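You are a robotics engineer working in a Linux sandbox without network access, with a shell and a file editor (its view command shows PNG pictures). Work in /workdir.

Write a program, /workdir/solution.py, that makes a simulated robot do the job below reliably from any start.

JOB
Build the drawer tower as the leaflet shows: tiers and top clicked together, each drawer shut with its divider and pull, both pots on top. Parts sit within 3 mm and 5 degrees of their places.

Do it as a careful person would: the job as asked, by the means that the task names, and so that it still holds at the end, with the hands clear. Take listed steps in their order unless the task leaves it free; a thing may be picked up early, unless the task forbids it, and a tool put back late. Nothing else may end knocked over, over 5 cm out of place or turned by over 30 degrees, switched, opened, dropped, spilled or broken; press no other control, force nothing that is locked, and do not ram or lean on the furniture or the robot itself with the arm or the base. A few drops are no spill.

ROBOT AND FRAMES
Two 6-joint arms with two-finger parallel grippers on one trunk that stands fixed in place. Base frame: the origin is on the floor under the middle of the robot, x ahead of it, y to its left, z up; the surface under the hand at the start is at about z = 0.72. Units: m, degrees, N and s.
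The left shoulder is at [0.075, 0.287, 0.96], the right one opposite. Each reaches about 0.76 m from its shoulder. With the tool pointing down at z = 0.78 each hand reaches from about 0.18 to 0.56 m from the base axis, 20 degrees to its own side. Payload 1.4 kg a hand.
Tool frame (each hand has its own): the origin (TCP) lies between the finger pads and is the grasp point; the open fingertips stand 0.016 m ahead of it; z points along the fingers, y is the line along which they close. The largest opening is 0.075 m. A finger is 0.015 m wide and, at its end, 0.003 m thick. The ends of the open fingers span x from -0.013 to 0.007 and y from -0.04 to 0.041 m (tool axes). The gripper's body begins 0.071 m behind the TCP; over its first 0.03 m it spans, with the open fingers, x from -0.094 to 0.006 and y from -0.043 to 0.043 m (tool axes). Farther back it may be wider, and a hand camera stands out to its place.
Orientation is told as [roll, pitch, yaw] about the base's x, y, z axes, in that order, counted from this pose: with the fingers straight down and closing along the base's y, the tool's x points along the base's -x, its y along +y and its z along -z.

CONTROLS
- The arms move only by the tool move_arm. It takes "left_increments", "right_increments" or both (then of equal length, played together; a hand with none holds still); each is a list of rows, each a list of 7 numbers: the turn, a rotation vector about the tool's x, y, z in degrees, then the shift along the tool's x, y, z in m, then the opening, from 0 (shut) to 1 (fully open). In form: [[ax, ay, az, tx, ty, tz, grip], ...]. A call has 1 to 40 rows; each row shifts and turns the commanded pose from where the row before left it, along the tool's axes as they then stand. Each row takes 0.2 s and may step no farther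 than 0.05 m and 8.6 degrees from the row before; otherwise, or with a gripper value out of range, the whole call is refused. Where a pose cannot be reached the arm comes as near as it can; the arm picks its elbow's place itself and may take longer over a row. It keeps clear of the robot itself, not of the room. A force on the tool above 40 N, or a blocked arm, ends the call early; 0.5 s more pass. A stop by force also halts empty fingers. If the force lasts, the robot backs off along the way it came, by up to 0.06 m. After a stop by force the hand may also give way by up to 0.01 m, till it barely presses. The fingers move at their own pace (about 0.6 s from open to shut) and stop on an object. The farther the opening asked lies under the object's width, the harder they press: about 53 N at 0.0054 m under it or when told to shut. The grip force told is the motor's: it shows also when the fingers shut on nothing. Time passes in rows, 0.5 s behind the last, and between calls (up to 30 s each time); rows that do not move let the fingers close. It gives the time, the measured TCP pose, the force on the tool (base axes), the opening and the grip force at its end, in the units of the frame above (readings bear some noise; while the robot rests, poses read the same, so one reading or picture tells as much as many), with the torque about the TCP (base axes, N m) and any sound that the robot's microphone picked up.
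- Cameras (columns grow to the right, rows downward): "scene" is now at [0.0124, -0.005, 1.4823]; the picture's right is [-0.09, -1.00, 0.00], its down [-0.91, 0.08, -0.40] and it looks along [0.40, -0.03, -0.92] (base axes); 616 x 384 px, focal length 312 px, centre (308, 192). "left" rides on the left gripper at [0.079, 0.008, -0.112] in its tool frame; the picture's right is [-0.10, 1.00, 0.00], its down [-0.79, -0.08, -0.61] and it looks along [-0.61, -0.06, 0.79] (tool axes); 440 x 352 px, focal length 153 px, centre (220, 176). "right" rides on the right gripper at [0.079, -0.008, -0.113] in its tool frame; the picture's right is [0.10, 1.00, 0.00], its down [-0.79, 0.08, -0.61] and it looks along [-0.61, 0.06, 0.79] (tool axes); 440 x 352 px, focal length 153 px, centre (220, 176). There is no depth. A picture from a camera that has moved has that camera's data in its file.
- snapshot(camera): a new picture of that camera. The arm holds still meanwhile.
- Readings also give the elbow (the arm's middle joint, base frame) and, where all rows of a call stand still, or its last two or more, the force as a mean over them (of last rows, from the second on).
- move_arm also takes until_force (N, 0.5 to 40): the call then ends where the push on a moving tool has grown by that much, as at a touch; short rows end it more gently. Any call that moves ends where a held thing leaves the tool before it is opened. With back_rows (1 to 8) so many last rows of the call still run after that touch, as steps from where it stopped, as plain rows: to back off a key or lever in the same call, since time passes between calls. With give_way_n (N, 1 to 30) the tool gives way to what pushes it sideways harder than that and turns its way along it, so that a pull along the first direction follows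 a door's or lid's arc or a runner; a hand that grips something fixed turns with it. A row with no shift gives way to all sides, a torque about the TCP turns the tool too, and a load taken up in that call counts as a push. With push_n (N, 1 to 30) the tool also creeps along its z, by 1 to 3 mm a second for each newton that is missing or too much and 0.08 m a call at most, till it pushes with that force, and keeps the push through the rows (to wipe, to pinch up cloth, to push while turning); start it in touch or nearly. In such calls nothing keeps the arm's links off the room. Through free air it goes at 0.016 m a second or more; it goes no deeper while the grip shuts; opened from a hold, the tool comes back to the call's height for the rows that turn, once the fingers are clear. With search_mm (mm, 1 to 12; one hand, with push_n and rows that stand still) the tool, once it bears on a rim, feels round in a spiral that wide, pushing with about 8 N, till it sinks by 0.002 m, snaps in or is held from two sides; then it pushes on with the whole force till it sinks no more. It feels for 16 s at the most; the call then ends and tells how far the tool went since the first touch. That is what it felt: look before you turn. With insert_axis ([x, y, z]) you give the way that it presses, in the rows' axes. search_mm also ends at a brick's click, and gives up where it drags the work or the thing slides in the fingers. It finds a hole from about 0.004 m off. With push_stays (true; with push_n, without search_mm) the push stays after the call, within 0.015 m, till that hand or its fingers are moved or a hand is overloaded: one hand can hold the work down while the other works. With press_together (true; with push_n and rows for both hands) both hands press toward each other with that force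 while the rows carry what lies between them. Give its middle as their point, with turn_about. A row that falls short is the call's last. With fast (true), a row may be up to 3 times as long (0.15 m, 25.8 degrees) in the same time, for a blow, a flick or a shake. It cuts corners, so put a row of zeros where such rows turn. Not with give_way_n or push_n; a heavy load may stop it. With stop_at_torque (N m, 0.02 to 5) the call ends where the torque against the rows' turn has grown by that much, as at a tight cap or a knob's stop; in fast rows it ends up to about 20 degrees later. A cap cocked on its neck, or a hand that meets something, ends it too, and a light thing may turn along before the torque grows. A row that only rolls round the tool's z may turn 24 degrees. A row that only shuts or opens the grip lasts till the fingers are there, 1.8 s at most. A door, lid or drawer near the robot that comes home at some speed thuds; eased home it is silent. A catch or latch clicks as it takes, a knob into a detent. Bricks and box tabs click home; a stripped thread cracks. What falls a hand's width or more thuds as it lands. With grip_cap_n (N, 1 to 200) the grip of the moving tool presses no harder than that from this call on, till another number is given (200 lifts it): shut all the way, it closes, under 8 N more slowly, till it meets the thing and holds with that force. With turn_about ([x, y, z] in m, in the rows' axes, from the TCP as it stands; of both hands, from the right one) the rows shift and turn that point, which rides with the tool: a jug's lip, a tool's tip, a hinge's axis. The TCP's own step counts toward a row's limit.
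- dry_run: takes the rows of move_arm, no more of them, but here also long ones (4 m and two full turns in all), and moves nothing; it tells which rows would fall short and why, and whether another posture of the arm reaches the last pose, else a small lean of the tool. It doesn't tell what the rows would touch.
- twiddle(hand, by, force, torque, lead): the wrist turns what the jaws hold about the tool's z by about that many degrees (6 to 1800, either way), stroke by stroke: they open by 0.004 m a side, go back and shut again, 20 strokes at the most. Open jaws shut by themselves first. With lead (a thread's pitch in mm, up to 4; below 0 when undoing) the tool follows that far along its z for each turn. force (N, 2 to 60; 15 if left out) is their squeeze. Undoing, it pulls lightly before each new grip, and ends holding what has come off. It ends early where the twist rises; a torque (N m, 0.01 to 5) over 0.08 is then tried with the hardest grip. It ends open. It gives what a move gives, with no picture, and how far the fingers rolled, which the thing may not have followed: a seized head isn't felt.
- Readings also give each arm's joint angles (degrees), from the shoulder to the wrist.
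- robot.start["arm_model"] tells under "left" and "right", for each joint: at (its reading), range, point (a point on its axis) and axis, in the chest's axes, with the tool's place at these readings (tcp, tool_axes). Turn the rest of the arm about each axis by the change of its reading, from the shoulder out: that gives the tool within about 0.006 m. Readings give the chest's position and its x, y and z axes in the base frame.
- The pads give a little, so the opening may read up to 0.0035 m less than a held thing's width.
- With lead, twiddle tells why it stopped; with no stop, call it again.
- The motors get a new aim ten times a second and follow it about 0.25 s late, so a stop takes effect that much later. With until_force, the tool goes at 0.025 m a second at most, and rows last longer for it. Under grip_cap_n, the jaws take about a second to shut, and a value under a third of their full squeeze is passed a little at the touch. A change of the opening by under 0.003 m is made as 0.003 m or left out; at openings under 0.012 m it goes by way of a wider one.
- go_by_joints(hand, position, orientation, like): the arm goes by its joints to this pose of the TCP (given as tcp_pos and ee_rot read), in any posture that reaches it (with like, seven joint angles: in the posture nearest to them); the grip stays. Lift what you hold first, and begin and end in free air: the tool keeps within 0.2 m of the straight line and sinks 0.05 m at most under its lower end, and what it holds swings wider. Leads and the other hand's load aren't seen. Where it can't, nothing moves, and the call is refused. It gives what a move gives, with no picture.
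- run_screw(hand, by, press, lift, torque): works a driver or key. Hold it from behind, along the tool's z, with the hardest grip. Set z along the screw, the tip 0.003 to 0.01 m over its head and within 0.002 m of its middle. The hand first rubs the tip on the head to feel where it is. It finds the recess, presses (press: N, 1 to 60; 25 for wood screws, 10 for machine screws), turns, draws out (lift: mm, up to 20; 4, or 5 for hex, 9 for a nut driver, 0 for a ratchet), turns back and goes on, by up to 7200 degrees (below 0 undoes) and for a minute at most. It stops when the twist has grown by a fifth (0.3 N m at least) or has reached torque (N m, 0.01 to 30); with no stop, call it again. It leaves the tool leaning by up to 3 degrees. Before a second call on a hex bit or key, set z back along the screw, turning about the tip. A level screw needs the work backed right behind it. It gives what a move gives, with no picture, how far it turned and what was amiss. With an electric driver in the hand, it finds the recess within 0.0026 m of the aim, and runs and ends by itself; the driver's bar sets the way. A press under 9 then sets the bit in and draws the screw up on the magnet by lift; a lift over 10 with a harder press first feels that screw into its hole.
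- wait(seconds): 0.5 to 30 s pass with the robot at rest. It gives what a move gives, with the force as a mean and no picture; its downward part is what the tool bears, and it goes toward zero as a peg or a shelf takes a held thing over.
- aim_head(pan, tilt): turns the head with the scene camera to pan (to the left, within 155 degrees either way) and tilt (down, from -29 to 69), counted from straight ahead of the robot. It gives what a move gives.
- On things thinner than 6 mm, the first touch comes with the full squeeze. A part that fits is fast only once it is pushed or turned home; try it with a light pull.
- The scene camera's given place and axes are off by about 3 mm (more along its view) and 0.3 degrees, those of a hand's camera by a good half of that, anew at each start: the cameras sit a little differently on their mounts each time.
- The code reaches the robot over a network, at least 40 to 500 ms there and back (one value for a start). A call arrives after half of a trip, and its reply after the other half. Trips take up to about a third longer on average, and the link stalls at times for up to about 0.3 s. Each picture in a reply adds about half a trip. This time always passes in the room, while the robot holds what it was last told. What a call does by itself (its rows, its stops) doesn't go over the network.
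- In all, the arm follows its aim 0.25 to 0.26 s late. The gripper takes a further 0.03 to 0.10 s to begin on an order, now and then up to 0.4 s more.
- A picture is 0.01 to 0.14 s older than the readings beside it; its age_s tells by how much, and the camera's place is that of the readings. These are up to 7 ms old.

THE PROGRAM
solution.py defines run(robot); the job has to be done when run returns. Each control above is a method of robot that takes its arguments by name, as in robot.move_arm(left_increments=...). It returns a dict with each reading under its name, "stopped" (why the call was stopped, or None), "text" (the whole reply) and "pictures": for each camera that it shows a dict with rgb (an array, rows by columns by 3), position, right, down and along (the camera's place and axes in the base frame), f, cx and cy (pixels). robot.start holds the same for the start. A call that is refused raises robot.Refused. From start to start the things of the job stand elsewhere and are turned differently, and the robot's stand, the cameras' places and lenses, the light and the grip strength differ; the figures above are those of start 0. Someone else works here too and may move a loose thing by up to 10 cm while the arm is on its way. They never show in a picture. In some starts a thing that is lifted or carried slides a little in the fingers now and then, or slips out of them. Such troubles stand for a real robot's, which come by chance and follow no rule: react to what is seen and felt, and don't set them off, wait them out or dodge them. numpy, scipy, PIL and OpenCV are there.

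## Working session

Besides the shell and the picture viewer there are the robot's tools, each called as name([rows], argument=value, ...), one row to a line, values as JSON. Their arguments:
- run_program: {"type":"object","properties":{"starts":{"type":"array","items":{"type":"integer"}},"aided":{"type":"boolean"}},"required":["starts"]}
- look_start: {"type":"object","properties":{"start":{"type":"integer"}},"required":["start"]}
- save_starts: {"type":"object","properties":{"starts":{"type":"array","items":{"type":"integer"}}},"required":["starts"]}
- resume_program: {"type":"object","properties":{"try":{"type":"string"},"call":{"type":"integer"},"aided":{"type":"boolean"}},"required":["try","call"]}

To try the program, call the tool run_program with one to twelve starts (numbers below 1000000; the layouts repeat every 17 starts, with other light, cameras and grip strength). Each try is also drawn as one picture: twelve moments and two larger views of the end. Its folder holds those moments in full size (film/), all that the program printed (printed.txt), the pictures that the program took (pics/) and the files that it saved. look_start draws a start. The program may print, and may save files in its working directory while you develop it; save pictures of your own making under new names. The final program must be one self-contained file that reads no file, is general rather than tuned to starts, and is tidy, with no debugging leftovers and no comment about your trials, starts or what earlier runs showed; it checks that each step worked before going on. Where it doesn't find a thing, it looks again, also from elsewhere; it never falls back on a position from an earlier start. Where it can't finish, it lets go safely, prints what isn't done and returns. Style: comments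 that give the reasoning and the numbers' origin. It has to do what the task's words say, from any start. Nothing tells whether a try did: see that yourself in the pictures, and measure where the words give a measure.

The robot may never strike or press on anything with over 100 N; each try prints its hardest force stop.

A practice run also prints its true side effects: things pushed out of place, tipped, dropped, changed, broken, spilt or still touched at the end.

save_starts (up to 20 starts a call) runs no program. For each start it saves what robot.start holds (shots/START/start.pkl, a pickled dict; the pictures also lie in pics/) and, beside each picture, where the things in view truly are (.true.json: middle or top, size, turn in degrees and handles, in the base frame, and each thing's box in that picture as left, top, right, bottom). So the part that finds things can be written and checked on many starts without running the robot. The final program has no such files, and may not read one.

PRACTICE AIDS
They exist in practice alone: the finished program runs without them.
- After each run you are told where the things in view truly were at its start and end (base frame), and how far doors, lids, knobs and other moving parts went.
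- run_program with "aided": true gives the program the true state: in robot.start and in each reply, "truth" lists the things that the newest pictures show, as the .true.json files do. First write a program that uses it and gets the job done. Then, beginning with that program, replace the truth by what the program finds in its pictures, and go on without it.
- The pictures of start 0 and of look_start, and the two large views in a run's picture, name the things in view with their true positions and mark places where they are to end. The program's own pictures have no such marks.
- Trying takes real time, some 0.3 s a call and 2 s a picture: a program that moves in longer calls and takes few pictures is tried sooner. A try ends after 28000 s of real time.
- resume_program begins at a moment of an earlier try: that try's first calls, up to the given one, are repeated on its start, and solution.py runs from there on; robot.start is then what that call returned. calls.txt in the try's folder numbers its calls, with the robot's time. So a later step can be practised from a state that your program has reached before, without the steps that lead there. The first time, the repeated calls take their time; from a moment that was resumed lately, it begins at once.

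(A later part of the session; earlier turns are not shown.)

```bash
cd /workdir && cat src/50_bench.py
```

```text
# ---------------------------------------------------------------------------------------------
# The bench: what stands where.
# ---------------------------------------------------------------------------------------------

BOARD_HALF = np.array([0.175, 0.45])
FAIR_SCORE, FAIR_SUPPORT = 0.42, 0.62  # below these, a search or a fit has not met the thing itself
GOOD_SUPPORT = 0.7
PAD_PLANE = pose(axes=turn((np.pi / 2, 0, 0)))


def standing(mm, degrees):
    """The deviations of something that stands flat."""
    return spread((mm, mm, 0.1), (0.05, 0.05, degrees))


def evidence_of(sets):
    return sum(edges.evidence() for edges in sets.values())


class Bench:
    def __init__(self, robot):
        self.robot, self.belief = robot, Belief()
        self.arms = [Arm(robot, self.belief, side) for side in ('left', 'right')]
        self.head = Frame(self.belief, camera_pose(robot.start['pictures']['scene']), spread((3, 3, 4), 0.3))
        self.tiers = [Thing(self.belief, colour + ' tier', TIER, colour) for colour in ('purple', 'pink', 'teal')]
        self.drawers = [Thing(self.belief, 'drawer', DRAWER, 'grey') for _ in self.tiers]
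        self.pulls = [Thing(self.belief, 'pull', PULL, 'yellow') for _ in self.tiers]
        self.dividers = [Thing(self.belief, 'divider', DIVIDER, 'blue') for _ in self.tiers]
        self.tray = Thing(self.belief, 'top tray', TRAY, 'purple')
        self.pot = Thing(self.belief, 'clip pot', POT, 'green')
        self.cup = Thing(self.belief, 'pen cup', CUP, 'orange')
        self.things = [*self.tiers, self.tray, *self.drawers, self.pot, self.cup, *self.dividers, *self.pulls]
        self.belief.set(self.belief.values)
        self.board, self.fixed, self.light = None, [(PLATE, np.eye(4), None)], {}

    def loose(self):
        return [thing for thing in self.things if thing.found and not thing.carrier and not thing.built]

    def obstacles(self, besides=()):
        return [thing.solid for thing in self.things if thing.found and thing not in besides] + self.fixed

    def view(self, picture, frame):
        """Until the board is found, the middle of the arms' reach is taken to be mostly board."""
        view = View(picture, frame, [solid for arm in self.arms for solid in arm.solids()])
        pixels = np.mgrid[4:view.rgb.shape[1]:8, 4:view.rgb.shape[0]:8].reshape(2, -1).T
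        points = view.on_level(pixels, BOARD_TOP)
        if self.board is None:
            pixels = pixels[(np.abs(points[:, :2] - (0.42, 0)) < (0.11, 0.35)).all(1)]
        else:
            pixels = pixels[self.off_board(points) < -0.01]
        free = view.first_hits(pixels, self.obstacles())[1] < 0
        self.light[frame] = view.light_on(pixels[free]) or self.light.get(frame, (np.float32(0), 50))
        view.sort_colours(*self.light[frame])
        return view

    def overview(self):
        return self.view(self.robot.snapshot(camera='scene')['pictures']['scene'], self.head)

    def close_view(self, arm):
        return self.view(arm.picture(), arm.camera)

    @staticmethod
    def plan_view(view, colour, z):
        """A grid of 4 mm cells over the table at height z, and the share of a colour in each."""
        x, y = np.meshgrid(np.arange(0.08, 0.80, 4 * MM), np.arange(-0.72, 0.72, 4 * MM), indexing='ij')
        points = np.dstack([x, y, np.full_like(x, z)])
        pixels = view.project(points)
        return points, lookup(view.share[colour], pixels) * view.inside(pixels, 0)

    def find_board(self, view):
        """Its far edge and its ends are always in sight; the near edge may lie under the plate."""
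        points, share = self.plan_view(view, 'board', BOARD_TOP)
        mask = cv2.morphologyEx((share > 0.5).astype(np.uint8), cv2.MORPH_OPEN, np.ones((3, 3)))
        _, labels, stats, _ = cv2.connectedComponentsWithStats(cv2.morphologyEx(mask, cv2.MORPH_CLOSE, np.ones((5, 5))))
        ahead = np.bincount(labels[np.abs(points[..., 1]) < 0.3], minlength=len(stats))
        cells = points[labels == 1 + ahead[1:].argmax()][:, :2]
        angle = np.radians((cv2.minAreaRect(cells.astype(np.float32))[2] + 45) % 90 - 45)
        R = turn((0, 0, angle))[:2, :2]
        low, high = np.percentile(cells @ R, (0.3, 99.7), axis=0)
        self.board = upright(*(R @ (high[0] - BOARD_HALF[0], (low[1] + high[1]) / 2)), BOARD_TOP, angle)
        self.fixed.append((LEAFLET, self.board, None))

    def off_board(self, points):
        return (np.abs(carry(inverse(self.board), points)[..., :2]) - BOARD_HALF).max(-1)

    def seeds(self, view, thing, beyond):
        """Spots, up to so far beyond the board, under blobs of the thing's colour that nothing else explains."""
        shape = thing.shape
        points, share = self.plan_view(view, thing.colour, BOARD_TOP + shape.middle[2])
        outside = self.off_board(points)
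        share[outside > -0.005] *= 1 - share[(outside > 0.01) & (outside < 0.08)].mean() ** 0.5  # the table may have that colour
        size = max(3, int(0.7 * (shape.high - shape.low)[:2].min() / (4 * MM)) | 1)
        level = cv2.blur(share.astype(np.float32), (size, size))
        chosen = (level > 0.3) & (outside < beyond)
        points, level = points[chosen], level[chosen]
        if len(points):
            solids = self.obstacles([thing])
            depth, owner, _ = view.first_hits(view.project(points), solids)
            explained = np.array([solid is LEAFLET or colour == thing.colour for solid, _, colour in solids] + [False])
            level[explained[owner] & (depth < np.linalg.norm(points - view.eye, axis=1) + 0.03)] = 0
        spots = []
        while len(points) and level.max() > 0 and len(spots) < 8:
            spots.append(points[level.argmax()])
            level[np.linalg.norm(points - spots[-1], axis=1) < 0.6 * shape.radius + 0.012] = 0
        return spots

    def match(self, view, thing, spot, radius):
        """The best score and pose of the thing standing near a spot, turned any way."""
        T = upright(*spot[:2], BOARD_TOP)
        stand_in = SimpleNamespace(shape=thing.shape, colour=thing.colour, pose=T)
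        step = np.clip(3 * view.pixel_size(T[:3, 3]) / thing.shape.radius, 3 * DEG, 12 * DEG)
        turns = np.linspace(0, thing.shape.period, int(thing.shape.period / step) + 1, endpoint=False)
        score, guess = search(view, [stand_in], self.obstacles([thing]), T, radius, turns)
        return score, guess @ T

    def adopt(self, view, thing, T, whole):
        """Fits the thing from pose T, and from the same turned half round, since most parts look much
        alike that way. Keeps the best fit if the picture bears out that share of the whole thing."""
        before, believed, results = self.belief.snapshot(), thing.pose, []
        for half_turns, reach in itertools.product(range(2 if thing.shape.period > np.pi else 1), (3, 6)):
            thing.put(T @ upright(0, 0, 0, half_turns * np.pi), standing(5, 6 if thing.shape.period > DEG else 0.1))
            for edges in fit([view], [thing], self.obstacles, reach):
                fair = min(edges.support(), edges.inner_support()) > FAIR_SUPPORT and edges.border.sum() > 8 \
                    and edges.hits().sum() > whole * len(Edges(view, thing, thing.pose, []))
                as_before = thing.found and alongside(thing.pose, believed, 15, 15)
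                results.append((edges.evidence() + as_before * thing.lead, half_turns, fair, self.belief.snapshot()))
            self.belief.restore(before)
        evidence, half_turns, fair, snapshot = max(results, key=first_of, default=(0, 0, False, None))
        if fair:
            self.belief.restore(snapshot)
            thing.found = True
            thing.lead = evidence - max((result[0] for result in results if result[1] != half_turns), default=evidence)
        return fair

    def survey(self, view, things, beyond=0.02):
        """Looks for these things anywhere in a picture. Returns those that it met."""
        met = []
        for colour in dict.fromkeys(thing.colour for thing in things):
            wanted = [thing for thing in things if thing.colour == colour]
            kinds = {thing.shape: thing for thing in wanted}.values()
            matches = [(*self.match(view, kind, spot, 0.4 * kind.shape.radius + 0.008), kind.shape)
                       for kind in kinds for spot in self.seeds(view, kind, beyond)]
            for score, T, shape in sorted(matches, key=lambda match: -match[0]):
                thing = next((thing for thing in wanted if thing.shape is shape and thing not in met), None)
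                if thing and score > FAIR_SCORE and view.inside(view.project(T[:3, 3]), 25) and not self.taken(thing, T) \
                        and self.adopt(view, thing, T, 0.65):
                    met.append(thing)
        return met

    def locate(self, views, thing, spot):
        """Finds how a fallen part lies from several views, the first of which shows it over a spot.
        The cameras have moved on since, so this is worked out in a belief of its own."""
        scratch, others = Belief(), self.obstacles([thing])
        double = Thing(scratch, thing.name, thing.shape, thing.colour)
        for view in views:
            view.frame = Frame(scratch, view.eye_pose, spread(0.7, 0.2))
        scratch.set(scratch.values)
        before, results = scratch.snapshot(), []
        middles = spot + np.linspace(0, 0.05, 1500)[:, None] * unit(views[0].eye - spot)
        for T in tumble([Patch(view, thing.colour, others, self.off_board) for view in views], thing.shape, middles):
            scratch.restore(before)
            double.put(T, spread(5, 10))
            sets = fit(views, [double], lambda _: others, 6)
            support = sum(edges.hits()[edges.border].sum() for edges in sets) / max(sum(edges.border.sum() for edges in sets), 60)
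            results.append((sum(edges.evidence() for edges in sets), double.pose, support))
        return results, scratch, double

    def taken(self, thing, T):
        """Whether a part of the same colour is known to stand in that very place."""
        return any(np.linalg.norm((other.pose - T)[:3, 3]) < 0.45 * (thing.shape.radius + other.shape.radius)
                   for other in self.things if other.found and other is not thing and other.colour == thing.colour)

    def align(self, view, things):
        """Fits things that are uncertain as one body. Returns the Edges of those that the picture bears out."""
        lead, guesses, sets = things[0], {}, {}
        # A held part can only slide between the pads, a standing one only on the board.
        pivot = lead.carrier.pose @ PAD_PLANE if isinstance(lead.carrier, Hand) else lead.pose
        doubt = lead.doubt(view.frame)
        shift, twist, pixel = doubt[:3].max(), np.linalg.norm(doubt[3:] * pivot[:3, 2]), view.pixel_size(pivot[:3, 3])
        if shift + twist * lead.shape.radius > 1.5 * pixel:
            steps = min(int(3 * twist * lead.shape.radius / (2 * pixel)), 10)
            turns = np.linspace(-3, 3, 2 * steps + 1) * twist * (steps > 0)
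            others = self.obstacles(things[:3])
            guesses = {lead: search(view, things[:3], others, pivot, 3.5 * shift + pixel, turns, 0.06)[1]}
        before = self.belief.snapshot()
        while things:
            sets = {edges.thing: edges for edges in fit([view], things, self.obstacles, 4 if guesses else 3, guesses)}
            weak = sorted((edges.support(), i) for i, edges in enumerate(map(sets.get, things)) if edges)
            if not weak or weak[0][0] > GOOD_SUPPORT:
                return sets
            self.belief.restore(before)
            things = things[:weak[0][1]] + things[weak[0][1] + 1:]
        return {}

    def track(self, view, things):
        """Like align; but unless they fit very well, also tries whether they have slipped or been pushed,
        or whether the arm stands farther from its model than it mostly does."""
        before, body = self.belief.snapshot(), things[0].body()
        sets = self.align(view, things)
        if sets and all(edges.hits().mean() > 0.8 for edges in sets.values()):
            return sets
        unmoved = self.belief.snapshot()
        self.belief.restore(before)
        if body.carrier:
            across = np.abs(body.local[1, :3])
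            body.loosen(spread((3, 3, 5), 5) * np.r_[1 - across, across])
        else:
            body.loosen(standing(5, 3))
            if view.frame.carrier:
                view.frame.carrier.unsettle()
        shifted = self.align(view, things)
        if evidence_of(shifted) > 1.15 * evidence_of(sets) + 5:
            return shifted
        self.belief.restore(unmoved)
        return sets

    def observe(self, view, wanted=(), besides=()):
        """Fits the big parts near by, which tell where the camera is, and then the wanted things.
        Returns the Edges of those that the picture bears out."""
        def in_sight(thing):
            middle = carry(thing.pose, thing.shape.middle)
            return view.inside(view.project(middle), 0) and 0 < view.local(middle)[2] and view.pixel_size(middle) < 3.5 * MM

        bodies = {}
        for thing in wanted:
            bodies.setdefault(thing.body(), []).append(thing)
        marks = [thing for thing in self.marks() if in_sight(thing) and thing.body() not in [*bodies, *besides]]
        marks.sort(key=lambda thing: np.linalg.norm(thing.pose[:3, 3] - view.eye))
        sets = self.align(view, marks[:4]) if marks else {}
        for things in bodies.values():
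            sets.update(self.track(view, things))
        return sets

    def marks(self):
        """The big parts that stand still and are not covered up, the highest first."""
        covered = [thing.carrier for thing in (*self.tiers, self.tray) if thing.carrier]
        marks = [thing for thing in (*self.tiers, self.tray) if thing.found and (thing.built or not thing.carrier)]
        marks += [thing for thing in self.drawers if thing.found and (thing.built or not thing.carrier) and thing.carrier not in covered]
        return sorted(marks, key=lambda thing: -thing.pose[2, 3] - 0.02 * (thing.shape is not DRAWER))

    def tower(self):
        return [thing for thing in self.marks() if thing.built]

    def moved_things(self, view):
        """The loose parts in whose place the picture shows bare board."""
        moved_away = []
        for thing in self.loose():
            pixels = view.project(carry(thing.pose, (thing.shape.outline + thing.shape.middle / 5) / 1.2))
            owner = view.first_hits(pixels, [thing.solid] + self.obstacles([thing]))[1]
            shown = pixels[(owner == 0) & view.inside(pixels)]
            if len(shown) > 0.5 * len(pixels) and lookup(view.share['board'], shown).mean() > 0.55:
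                moved_away.append(thing)
        return moved_away
```

```bash
cd /workdir && cat src/60_planner.py
```

```text
# ---------------------------------------------------------------------------------------------
# Planning: grasps, free places and routes.
# ---------------------------------------------------------------------------------------------

TIP = 0.016  # from the TCP to the fingertips
X, Y, Z = np.eye(3)
SIGHT = unit(np.array([-0.079, 0, 0.112]))  # from a hand's camera to its TCP
LEANS = np.radians([0, 15, -15, 30, -30, 42, -42])
SKEWS = np.radians([(0, 0), (0, 14), (0, -14), (14, 0), (-14, 0), (0, 26), (0, -26), (24, 0), (-24, 0), (33, 0), (-33, 0)])
FINGER_SKIN = {side: FINGERS[side].skin(5 * MM) for side in (-1, 1)}
BODY_SKIN = np.vstack([PALM.skin(20 * MM), STALK.skin(15 * MM)])
WAYS_UP = sorted(itertools.product([0 * Z, *circle(0.025, 0, 8), *circle(0.06, 0, 8), *circle(0.12, 0, 8)], np.radians([0, 12, 24, 36])),
                 key=lambda way: np.linalg.norm(way[0]) + 0.15 * way[1])

Grasp = namedtuple('Grasp', 'pose width opening cost')  # the tool's pose is told in the part's frame
Move = namedtuple('Move', 'arm grasp goal skew')


def gripper_skin(opening):
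    return np.vstack([FINGER_SKIN[side] + Y * side * opening / 2 for side in (-1, 1)] + [BODY_SKIN])


def pinches(shape, top, along, width, depth, spots=(0,), leans=LEANS, gaps=(8,), cost=0.0):
    """Grasps from above (sizes in mm) of a wall that runs through the point top. The tool may lean
    only within the wall's plane, or the pads would not lie flat."""
    grasps = []
    for spot, lean, gap, x in itertools.product(spots, leans, gaps, (along, -along)):
        R = turn(lean * np.cross(x, Z)) @ np.c_[x, np.cross(x, Z), -Z]
        tool = pose((top + spot * along - (depth - 6 * np.sin(abs(lean))) * Z) * MM - TIP * R[:, 2], R)
        opening = (width + 2 * gap) * MM
        nearly_shut = np.vstack([carry(tool, gripper_skin((width + 2) * MM)) + error * MM * along for error in (-2, 2)])
        if shape.distance(carry(tool, gripper_skin(opening))).min() > 1.9 * MM and shape.distance(nearly_shut).min() > 0.5 * MM:
            shallow = max(0, 0.57 + (R @ SIGHT)[2]) / 0.2  # a camera that hangs low sees a seat edge on
            penalty = cost + (lean / (35 * DEG)) ** 2 + shallow ** 2 + (max(gaps) - gap) / 4
            grasps.append(Grasp(tool, width * MM, opening, penalty))
    return grasps


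def skewed(grasp, skew):
    """A grasp with the pads tipped or twisted against the part's faces; the squeeze takes the part along."""
    (tip, twist), pad = skew, carry(grasp.pose, 0.6 * TIP * Z)
    return grasp._replace(pose=turned_about(pad, tip * grasp.pose[:3, 0] + twist * Z) @ grasp.pose,
                          opening=min(grasp.opening + 0.015 * abs(tip) + 0.02 * abs(twist), FULL_OPENING))


def all_grasps():
    sides = (-1, 1)
    grasps = {
        TIER: [g for s in sides for g in pinches(TIER, (s * 47.5, 0, 44), Y, 9, 25, (-12, 5, 22), gaps=(8, 5))]
        + pinches(TIER, (0, 59.75, 44), X, 4.5, 22, (-10, 10), gaps=(8, 5), cost=0.5),
        TRAY: [g for s in sides for g in pinches(TRAY, (s * 50.5, 0, 21), Y, 3, 10, (s * 8, s * 24), gaps=(7, 5))
               + pinches(TRAY, (0, s * 60.5, 21), X, 3, 10, (s * 16, s * 24), gaps=(7, 5), cost=0.3)],
        DRAWER: pinches(DRAWER, (0, -57.9, 35), X, 3, 11, (-19, 19), gaps=(7, 5))
        + pinches(DRAWER, (0, -57.9, 35), X, 3, 20, (-22, 22), gaps=(7, 5))
        + pinches(DRAWER, (0, 57.9, 35), X, 3, 20, (-8, 8), gaps=(7, 5))
        + [g for s in sides for g in pinches(DRAWER, (s * 40.9, 0, 35), Y, 3, 16, (-10, -24, 32), gaps=(7, 5))],
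        PULL: pinches(PULL, (0, 0, 19), X, 24, 15, gaps=(7, 5)) + pinches(PULL, (0, -8.5, 19), Y, 16, 15, gaps=(7, 5))
        + pinches(PULL, (0, 7, 19), Y, 30, 15, gaps=(7, 5)),
        DIVIDER: pinches(DIVIDER, (0, 0, 30), X, 3, 13, (-8, 0, 8), gaps=(7,)),
        POT: [g for along in (X, Y) for g in pinches(POT, (0, 0, 34), along, 40, 18, gaps=(8, 5))],
        CUP: [g for angle in np.arange(0, 180, 22.5) * DEG
              for g in pinches(CUP, (0, 0, 60), turn(angle * Z) @ X, 44, 24, gaps=(8, 5))],
    }
    return grasps


def clearance(points, obstacles, enough=0.03):
    """The least distance of some points from the obstacles and the board, if it is less than enough."""
    least = min(enough, points[:, 2].min() - BOARD_TOP)
    for solid, T, _ in obstacles:
        local = carry(inverse(T), points)
        local = local[((local > solid.low - enough) & (local < solid.high + enough)).all(1)]
        if len(local):
            least = min(least, solid.distance(local).min())
    return least


def crowding(T, grasp, stages, obstacles):
    """Inf if the gripper would touch something at any stage of holding a part at pose T; else a small
    cost. It may be open at all stages but those that tilt the part."""
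    points = [carry(stage @ T @ grasp.pose, gripper_skin(opening)) for stage in stages
              for opening in (grasp.width, grasp.opening) if opening == grasp.width or tilt_of(stage) < DEG]
    room = clearance(np.vstack(points), obstacles)
    return max(0.0, 1 - room / (6 * MM)) if room > 1.5 * MM else np.inf


def posture_cost(arm, tools):
    """Inf out of reach; grows near the joints' limits and the trunk, as the elbow straightens (at 14
    degrees), and near postures that have just led to a setback."""
    angles, margin = arm.hand.solve(tools)
    room, elbow = arm.hand.trunk_room(angles), angles[:, 2]
    cost = (np.maximum([1.8 - margin / (10 * DEG), 1.5 - room / 0.012, 2.75 - elbow / (20 * DEG)], 0) ** 2).sum(0)
    cost += sum(1.5 * np.exp(-((angles - other) ** 2).sum(1) / (30 * DEG) ** 2) for other in arm.shunned)
    return np.where((margin > 5 * DEG) & (room > 1 * MM) & (elbow > 27 * DEG), cost, np.inf)


def skid(arm, tool):
    """How far the soft arm lets the fingertips skid aside for each mm that it aims below what they touch."""
    angles = arm.hand.solve([tool])[0][0]
    motion = arm.chain.forward(angles)[1][:3] @ arm.give(angles, 1, carry(tool, TIP * Z))
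    return motion / motion[2]


def rising(height):
    """The stages of a way straight up. A stage is a motion, in base axes, away from where a part stands."""
    return [pose(Z * height * share) for share in (0, 1 / 3, 2 / 3, 1)]


def taking(thing):
    return rising(thing.shape.high[2] / 2 + 0.02)


PLAIN_LIFT = rising(0.04)


def grasp_costs(arm, poses, grasps, stages):
    """For each pose of a part and each grasp: the cost of the worst stage."""
    tools = (np.asarray(poses)[:, None] @ np.array([grasp.pose for grasp in grasps])).reshape(-1, 4, 4)
    costs = np.full(len(tools), np.inf)
    wrists = tools[:, :3, 3] - 0.2 * tools[:, :3, 2]
    near = np.flatnonzero(np.linalg.norm(wrists - arm.chain.points[0], axis=1) < 0.6)
    costs[near] = 0
    for stage in stages:
        if len(near):
            costs[near] = np.maximum(costs[near], posture_cost(arm, stage @ tools[near]))
            near = near[np.isfinite(costs[near])]
    return costs.reshape(len(poses), -1) + [grasp.cost / 2 for grasp in grasps]


class Planner:
    def __init__(self, bench):
        self.bench, self.grasps = bench, all_grasps()

    def holds(self, thing, T, grasps, stages, obstacles=None):
        """The costs of all the ways to hold a part at pose T, by (arm, index of the grasp)."""
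        obstacles = obstacles or self.bench.obstacles([thing])
        crowded = functools.cache(lambda index: crowding(T, grasps[index], stages, obstacles))
        costs = {(arm, index): cost + crowded(index) for arm in self.bench.arms
                 for index, cost in enumerate(grasp_costs(arm, [T], grasps, stages)[0]) if np.isfinite(cost)}
        return {way: cost for way, cost in costs.items() if np.isfinite(cost)}

    def room_map(self, besides, reserved=()):
        """Returns a function that tells how far points on the board are from all that stands there."""
        corner, cell = np.array([0.0, -0.8]), 4 * MM
        free = np.ones((200, 400), np.uint8)
        for solid, T, _ in [*self.bench.obstacles(besides), *reserved]:
            if solid is not PLATE:
                outline = (carry(T, np.vstack(solid.lumps))[:, :2] - corner) / cell
                cv2.fillConvexPoly(free, cv2.convexHull(outline[:, ::-1].round().astype(np.int32)), 0)
        room = cv2.distanceTransform(free, cv2.DIST_L2, 5) * cell
        return lambda points: lookup(room, (points[..., 1::-1] - corner[::-1]) / cell)

    def free_poses(self, thing, reserved=(), pitch=0.025):
        """Poses on the board where the part would stand clear of everything, with a cost for tight ones."""
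        shape, board = thing.shape, self.bench.board
        half = (shape.high - shape.low)[:2] / 2
        footprint = np.array([(x, y, 0) for x in np.linspace(-1, 1, 7) for y in np.linspace(-1, 1, 7)]) * np.r_[half, 0]
        spots = itertools.product(*(np.arange(-size, size, pitch) for size in BOARD_HALF))
        turns = np.arange(0, shape.period - 1e-6, 22.5 * DEG)
        poses = np.array([board @ upright(x, y, 0) for x, y in spots])[:, None] @ [upright(0, 0, 0, a) for a in turns]
        poses = poses.reshape(-1, 4, 4)
        points = footprint @ poses[:, :3, :3].swapaxes(1, 2) + poses[:, None, :3, 3]
        room = self.room_map([thing], reserved)(points).min(1)
        # It may overhang a little, but not stand where the plate hides it.
        good = (room > 0.012) & (self.bench.off_board(points).max(1) < 0.25 * half.min()) & (poses[:, 0, 3] > 0.235)
        return poses[good], np.maximum(1 - room[good] / 0.03, 0)

    def grasps_of(self, thing):
        """If the part is held, the grasp as it now is comes first."""
        held = [arm.grasp._replace(pose=inverse(thing.local)) for arm in self.bench.arms if arm.held is thing]
        return held + self.grasps[thing.shape]

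    def approaches(self, thing):
        """The part's grasps at each skew. A big part that was twisted would sweep its neighbours aside."""
        for skew in SKEWS:
            if thing.shape in (PULL, POT) or not skew[1]:
                yield skew, [skewed(grasp, skew) for grasp in self.grasps[thing.shape]]

    def ways_to_take(self, thing, obstacles=None):
        """The costs of the ways to get hold of a part, and the least skew that allows any."""
        for arm in self.bench.arms:
            if arm.held is thing:
                return {(arm, 0): 0.0}, SKEWS[0]
        for skew, grasps in self.approaches(thing):
            if ways := self.holds(thing, thing.pose, grasps, taking(thing), obstacles):
                return ways, skew
        return {}, SKEWS[0]

    def in_the_way(self, thing, staying):
        """One of the fewest loose neighbours without which the part could be taken, or None."""
        movable = [other for other in self.bench.loose() if other is not thing and other not in staying
                   and other.shape is not DIVIDER and distances(other.pose, thing.pose) < 0.35]
        options, obstacles = [], self.bench.obstacles([thing, *movable])
        for skew, grasps in self.approaches(thing):
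            for (_, index), cost in self.holds(thing, thing.pose, grasps, taking(thing), obstacles).items():
                met = [other for other in movable if np.isinf(crowding(thing.pose, grasps[index], taking(thing), [other.solid]))]
                options.append((cost + 4 * len(met) + 6 * np.linalg.norm(skew), met))
        met = min(options, key=first_of, default=(0, []))[1]
        return max(met, key=lambda other: len(self.ways_to_take(other)[0]), default=None)

    def plan(self, thing, goals, tower, reserved=()):
        """The next move toward one of the goals, each a pose with its stages: straight there, or else to
        a free place where a better grasp can be had. Without goals, just to a free place, from which
        it can be taken again once the tower stands."""
        grasps = self.grasps_of(thing)
        starts, skew = self.ways_to_take(thing)
        ends = {}
        for goal, stages in goals:
            for (arm, index), cost in self.holds(thing, goal, grasps, stages).items():
                if thing.shape is PULL:  # it rides 2.5 mm on the wall before it drops, with 2 mm to spare along it
                    cost += min((skid(arm, goal @ grasps[index].pose) @ goal[:3, 0] / 0.4) ** 2, 4)
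                if cost < ends.get((arm, index), (np.inf,))[0]:
                    ends[arm, index] = cost, goal
        best = min(((starts[way] + 2 * cost, Move(way[0], grasps[way[1]], goal, skew))
                    for way, (cost, goal) in ends.items() if way in starts), key=first_of, default=(np.inf, None))
        detour = 20 if thing.shape is DIVIDER else 3  # out of its holder, a divider only just stands
        least = detour + 2 * min((cost for cost, _ in ends.values()), default=0)
        if not starts or (goals and not ends) or best[0] < least + min(starts.values()):
            return best[1]

        poses, costs = self.free_poses(thing, [tower, *reserved])
        if not len(poses):
            return best[1]
        costs = costs + 2 * np.linalg.norm(poses[:, :3, 3] - thing.pose[:3, 3], axis=1)
        nearest = np.min([np.linalg.norm(poses[:, :2, 3] - arm.chain.points[0, :2], axis=1) for arm in self.bench.arms], 0)
        costs += 10 * np.maximum(nearest - 0.38, 0)
        chosen = np.random.default_rng(0).permutation(len(poses))[:500]
        poses, costs = poses[chosen], costs[chosen]

        def leg(ways):
            cheapest = sorted(ways, key=ways.get)[:14]
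            return cheapest, np.hstack([ways[arm, index] + grasp_costs(arm, poses, [grasps[index]], PLAIN_LIFT[::3])
                                        for arm, index in cheapest])

        def roomiest(T, ways, costs):
            least = np.inf, None
            for k in np.argsort(costs):
                if costs[k] < least[0]:
                    least = min(least, (costs[k] + crowding(T, grasps[ways[k][1]], PLAIN_LIFT, obstacles), ways[k]), key=first_of)
            return least

        first, down = leg(starts)
        second, up = leg({way: 2 * cost for way, (cost, _) in ends.items()}) if goals else ([], np.zeros((len(poses), 1)))
        obstacles = self.bench.obstacles([thing]) + [tower] * (not goals)
        bounds = detour + costs + down.min(1) + up.min(1)
        for i in np.argsort(bounds)[:200]:
            if bounds[i] < best[0]:
                cost, way = roomiest(poses[i], first, down[i])
                total = detour + costs[i] + cost + (roomiest(poses[i], second, up[i])[0] if goals and way else 0)
                if total < best[0]:
                    best = total, Move(way[0], grasps[way[1]], poses[i], skew)
        return best[1]

    def route(self, arm, goal):
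        """Angles from where the arm is to the goal's angles, rising no higher than it must; or None."""
        points = gripper_skin(arm.reading('gripper_width'))
        if arm.held:
            points = np.vstack([points, carry(arm.held.local, arm.held.shape.outline)])
        riders = [thing for thing in self.bench.things if thing.rides_on(arm.hand)]
        obstacles = self.bench.obstacles(riders)
        for other in self.bench.arms:
            obstacles = obstacles + (other.solids() if other is not arm else [])
        ends = np.array([arm.hand.angles, goal])
        tools = arm.hand.poses(ends)
        room = np.array([clearance(carry(T, points), obstacles) for T in tools])
        trunk_room = arm.hand.trunk_room(ends)

        def clear(a, b, widening):
            """Next to its ends a route can't have more room than they have; from there it widens to 2 cm."""
            steps = np.linspace(a, b, int(np.abs(b - a).max() / (2 * DEG)) + 2)
            for T, gap in zip(arm.hand.poses(steps), arm.hand.trunk_room(steps)):
                gained = widening * distances(tools, T) - 2 * MM
                if gap < min(0.012, *(trunk_room + gained)) or clearance(carry(T, points), obstacles) < min(0.02, *(room + gained)):
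                    return False
            return True

        @functools.cache
        def way_up(k, height, widening):
            """Straight up from an end if that can be; else aslant, or leaning to reach farther."""
            T = lifted(tools[k], max(0, height - tools[k][2, 3]))
            across = np.cross(unit(np.r_[T[:2, 3] - arm.chain.points[0, :2], 0]), Z)
            angles, margin = arm.hand.solve([moved(T, np.r_[shift, lean * across]) for shift, lean in WAYS_UP], ends[k])
            return next((up for up in angles[(margin > 2 * DEG) & (angles[:, 2] > 24 * DEG)][:20]
                         if clear(ends[k], up, widening)), None)

        # Loose parts may have been moved, so all but short ways lead over the tallest of them.
        low = min(T[2, 3] for T in tools)
        if np.linalg.norm((tools[0] - tools[1])[:2, 3]) > 0.04:
            low = max(low, *(T[2, 3] - carry(T, points)[:, 2].min() + BOARD_TOP + CUP.high[2] + 0.02 for T in tools))
        middle = arm.hand.solve([pose((0.32, arm.chain.points[0, 1] * 0.7, 0.99), FINGERS_DOWN)])[0][0]
        for widening, via, height in itertools.product((0.1, 0), ([], [middle]), np.arange(low, max(1.03, low + 0.01), 0.03)):
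            path = [way_up(0, height, widening), *via, way_up(1, height, widening)]
            if all(angles is not None for angles in path) and all(clear(a, b, widening) for a, b in zip(path, path[1:])):
                path = [ends[0], *path, goal]
                return [b for a, b in zip(path, path[1:]) if np.abs(b - a).max() > 1e-3] or [goal]
        return None

    def viewpoints(self, arm, target, distance, face=None):
        """Angles, with their costs, from which the hand's camera sees a point well from above, and
        a face with this normal not edge on."""
        sight = unit(turn(14 * DEG * Y) @ arm.mount[:3, 2])  # a little beyond the fingertips
        tools = []
        for yaw, lean, pitch in itertools.product(np.arange(0, 360, 30) * DEG, (0, 20 * DEG), (0, 20 * DEG, 35 * DEG)):
            outward = unit(np.r_[target[:2] - arm.chain.points[0, :2], 0])
            R = turn(pitch * np.cross(outward, Z)) @ turn(yaw * Z) @ FINGERS_DOWN @ turn(lean * Y)
            tools.append(pose(target - R @ (sight * distance + arm.mount[:3, 3]), R))
        tools = np.array(tools)
        sights = tools[:, :3, :3] @ sight
        costs = posture_cost(arm, tools) + 3 * (1 + sights[:, 2])
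        if face is not None:
            costs += 10 * np.maximum(0.45 - np.abs(sights @ face), 0)
        points, obstacles = gripper_skin(arm.opening), self.bench.obstacles()
        order = [i for i in np.argsort(costs) if np.isfinite(costs[i]) and clearance(carry(tools[i], points), obstacles) > 0.02]
        return [(costs[i], angles) for i, angles in zip(order, arm.hand.solve(tools[order])[0])] if order else []
```

```bash
cd /workdir && cat src/70_handling.py
```

```text
# ---------------------------------------------------------------------------------------------
# Handling: looking, taking and putting down.
# ---------------------------------------------------------------------------------------------

class Setback(Exception):
    """A step did not go as planned; it is taken up again from what is then seen."""


def above(thing, tool, gap):
    """The tool's pose, lifted until the fingertips are that far above the part."""
    top = carry(thing.pose, thing.shape.outline)[:, 2].max()
    return lifted(tool, top + gap - carry(tool, TIP * Z)[2])


class Handling:
    def __init__(self, robot):
        self.bench = Bench(robot)
        self.planner = Planner(self.bench)
        self.parked = set()

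    def travel(self, arm, angles, opening=None):
        """Only one arm is over the board at a time."""
        for other in self.bench.arms:
            if other is not arm:
                self.park(other)
        self.parked.discard(arm)
        arm.bound_for = angles
        self.go(arm, angles, opening)

    def go(self, arm, angles, opening=None):
        """Where the robot stops short of its own trunk, nothing has been touched, and another way is tried."""
        for _ in range(3):
            arm.regain_step()
            path, barred = self.planner.route(arm, angles), len(arm.hand.barred)
            if path is None:
                raise Setback('there is no free way')
            arm.opening = arm.opening if opening is None else opening
            arrived = arm.follow(path)
            self.check_grip(arm)
            if arrived:
                return
            if len(arm.hand.barred) == barred:
                break
        raise Setback('the arm was stopped on its way')

    def travel_to(self, arm, tool, opening=None):
        angles, margin = arm.hand.solve([tool])
        if margin[0] < 0:
            raise Setback('out of reach')
        self.travel(arm, angles[0], opening)

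    def park(self, arm):
        """Beside the board and high up, where the arm hides nothing from the head's camera."""
        if arm not in self.parked:
            place = pose((0.25, np.copysign(0.42, arm.chain.points[0, 1]), 1.0), FINGERS_DOWN)
            self.go(arm, arm.hand.solve([place])[0][0])
            self.parked.add(arm)

    def park_both(self):
        for arm in sorted(self.bench.arms, key=lambda arm: -arm.hand.pose[2, 3]):
            self.park(arm)

    def slide(self, arm, *tools, **options):
        path = arm.line(*tools)
        arrived = path is not None and arm.follow(path, **options)
        self.check_grip(arm)
        if not arrived:
            raise Setback('a straight move fell short')

    def settle(self, arm, tool, within, tries=3):
        """Each move ends about 0.6 mm off by chance, and more after a long one, so correct and read again."""
        for _ in range(tries):
            miss = motion_to(tool, arm.hand.pose)
            if np.linalg.norm(miss[:3]) + 0.03 * np.linalg.norm(miss[3:]) < within:
                break
            self.slide(arm, tool)

    def press(self, arm, angles, force):
        """Presses straight down at the fingertips, which touch at these angles."""
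        tip = carry(arm.hand.poses(angles), TIP * Z)
        if not arm.follow([angles], pace=0.008, free=False, extra=[arm.give(angles, force, tip)]):
            raise Setback('the press was stopped')
        arm.in_step &= force < 24  # from about 28 N on, the robot shifts its commanded pose without a word

    def look(self, arm, wanted=()):
        return self.bench.observe(self.bench.close_view(arm), wanted)

    def views_of(self, target, count, distance=0.2, face=None):
        """Takes a hand's camera to unlike places from which it sees a point; yields the arm each time."""
        options = [(cost, arm, angles) for arm in self.bench.arms if not arm.held
                   for cost, angles in self.planner.viewpoints(arm, target, distance, face)]
        return self.visit(options, count)

    def visit(self, options, count):
        visited = []
        while options and len(visited) < count:
            costs = [cost + 0.5 * (arm in self.parked) - 1.5 * min((np.linalg.norm(angles - other) for other in visited), default=0)
                     for cost, arm, angles in options]
            _, arm, angles = options.pop(int(np.argmin(costs)))
            visited.append(angles)
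            self.travel(arm, angles)
            yield arm

    def take_stock(self):
        bench = self.bench
        self.park_both()
        if bench.board is None:
            view = bench.overview()
            bench.find_board(view)
            bench.survey(view, bench.things)
        for arm in bench.arms:
            self.calibrate(arm)
        self.find_missing()
        bench.fixed += [(HOLDER, divider.pose, 'wood') for divider in bench.dividers if divider.found]

    def calibrate(self, arm):
        """Pictures of the big parts from unlike postures tell how the arm's readings are off."""
        marks = self.bench.marks()
        marks.sort(key=lambda thing: np.linalg.norm(thing.pose[:2, 3] - (0.4, arm.chain.points[0, 1] / 2)))
        options = [(cost, arm, angles) for mark in marks[:4]
                   for cost, angles in self.planner.viewpoints(arm, mark.pose[:3, 3], 0.26)]
        good = 0
        for _ in self.visit(options, 6):
            good += bool(self.look(arm))
            if good == 3:
                break

    def find_missing(self):
        """Looks for the parts whose place is not known: with the head's camera, then with the hands'."""
        bench = self.bench

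        def missing():
            return [thing for thing in bench.things if not thing.found]

        if missing():
            self.park_both()
            bench.survey(bench.overview(), missing(), 0.12)
        for x, y in itertools.product((-0.11, 0.09), (-0.3, -0.1, 0.1, 0.3)):
            for arm in self.views_of(carry(bench.board, np.array([x, y, 0])), 1, 0.28) if missing() else ():
                view = bench.close_view(arm)
                bench.observe(view)
                bench.survey(view, missing(), 0.12)

    def check_stock(self):
        for thing in self.bench.moved_things(self.bench.overview()):
            thing.forget()
        self.find_missing()

    def examine(self, arm, thing):
        """Finds a standing part anew in a picture from close by."""
        bench = self.bench
        view = bench.close_view(arm)
        if thing.examined and thing in bench.observe(view, [thing]):
            return True
        if not thing.examined:
            bench.observe(view, besides=[thing])
        score, T = bench.match(view, thing, thing.pose[:3, 3], 0.012)
        thing.examined = (score > 0.7 * FAIR_SCORE and bench.adopt(view, thing, T, 0.3)) or bool(bench.survey(view, [thing], 0.12))
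        return thing.examined

    def inspect(self, thing):
        face = thing.pose[:3, 1] if thing.shape is DIVIDER else None
        if not any(self.examine(arm, thing) for arm in self.views_of(carry(thing.pose, thing.shape.middle), 2, face=face)):
            thing.forget()
            raise Setback(f'the {thing.name} is not in its place')

    def take(self, thing, choose):
        """Picks a standing part up, by the move that choose() gives (if any) once the part has been seen closely."""
        if isinstance(thing.carrier, Hand):
            return choose()
        # A pull is too small for the head's camera to tell its turn; the hand that takes a divider sees it edge on.
        if thing.shape in (PULL, DIVIDER) and not thing.examined:
            self.inspect(thing)
        for _ in range(4):
            move = choose()
            if move is None:
                return None
            arm, approach, believed = move.arm, skewed(move.grasp, move.skew), thing.pose
            self.travel_to(arm, above(thing, thing.pose @ approach.pose, 0.02), approach.opening)
            if not self.examine(arm, thing):
                self.inspect(thing)
                continue
            thing.turn_nearest_to(believed)
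            if alongside(thing.pose, believed, 8, 8):
                self.grasp(arm, thing, move.grasp, move.skew)
                return move
        raise Setback(f'the {thing.name} was elsewhere each time')

    def grasp(self, arm, thing, grasp, skew):
        """Takes the part and lifts it a little."""
        approach = skewed(grasp, skew)
        tool = thing.pose @ approach.pose
        self.slide(arm, above(thing, tool, 0.005), tool)
        self.settle(arm, tool, 1.5 * MM)
        error = motion_to(inverse(arm.hand.pose) @ thing.pose @ approach.pose, np.eye(4))
        if skew.any():  # a hard grip would jam the part against the board or in its holder
            arm.grip(0.0, grip_cap_n=6)
            arm.follow(arm.line(lifted(tool, 0.015)) or [], pace=0.005, free=False)
        if not -4.5 * MM < arm.grip(0.0, grip_cap_n=200) - grasp.width < 2 * MM or arm.reading('gripper_width') < 1 * MM:
            arm.grip(approach.opening)
            thing.loosen(standing(4, 4))
            raise Setback(f'the fingers missed the {thing.name}')
        # The pads square the part up and centre it; within their plane it stays as it stood.
        across = np.abs(grasp.pose[:3, 1])
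        thing.put(arm.hand.pose @ moved(np.eye(4), error * (1, 0, 1, 0, 1, 0)) @ inverse(grasp.pose),
                  spread(0.6, 0.6) + spread(4, 4) * np.r_[1 - across, across] * np.linalg.norm(skew), arm.hand,
                  remembered=np.r_[1 - across, across])
        arm.held, arm.grasp = thing, grasp
        self.slide(arm, lifted(tool, 0.03))

    def release(self, arm):
        arm.grip(arm.grasp.opening)
        arm.held = None

    def watch(self, arm, others=()):
        """Looks at the held part, and at other things. Returns those that the picture bears out."""
        seen = self.look(arm, [arm.held, *others])
        self.check_grip(arm)
        return seen

    def check_grip(self, arm):
        thing = arm.held
        if thing and arm.reading('gripper_width') < arm.grasp.width / 3:
            arm.held = None
            thing.forget()
            raise Setback(f'the {thing.name} has slipped out')

    def withdraw(self, arm, tool):
        """Straight toward a pose, as far as the arm reaches."""
        way = motion_to(tool, arm.hand.pose)
        lines = (arm.line(moved(arm.hand.pose, share * way)) for share in (1, 0.7, 0.45, 0.2))
        arm.follow(next((line for line in lines if line), []), pace=0.02)

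    def back_off(self, arm):
        """Up out of whatever the hand has got into."""
        if arm.hand.pose[2, 3] < 0.96:
            self.withdraw(arm, lifted(arm.hand.pose, 0.06))
        arm.regain_step()

    def put_down(self, arm, goal):
        thing = arm.held
        self.travel_to(arm, lifted(goal, 0.025) @ inverse(thing.local))
        self.watch(arm)
        tool = goal @ inverse(thing.local)
        self.slide(arm, lifted(tool, 0.006))
        self.slide(arm, lifted(tool, -0.002), free=False)
        T = thing.pose
        self.release(arm)
        thing.put(upright(*T[:2, 3], BOARD_TOP, yaw_of(T)), standing(1.5, 1.5), remembered=(1, 1, 0, 0, 0, 1))
        self.withdraw(arm, above(thing, arm.hand.pose, 0.02))
        if not self.examine(arm, thing):
            self.inspect(thing)
```

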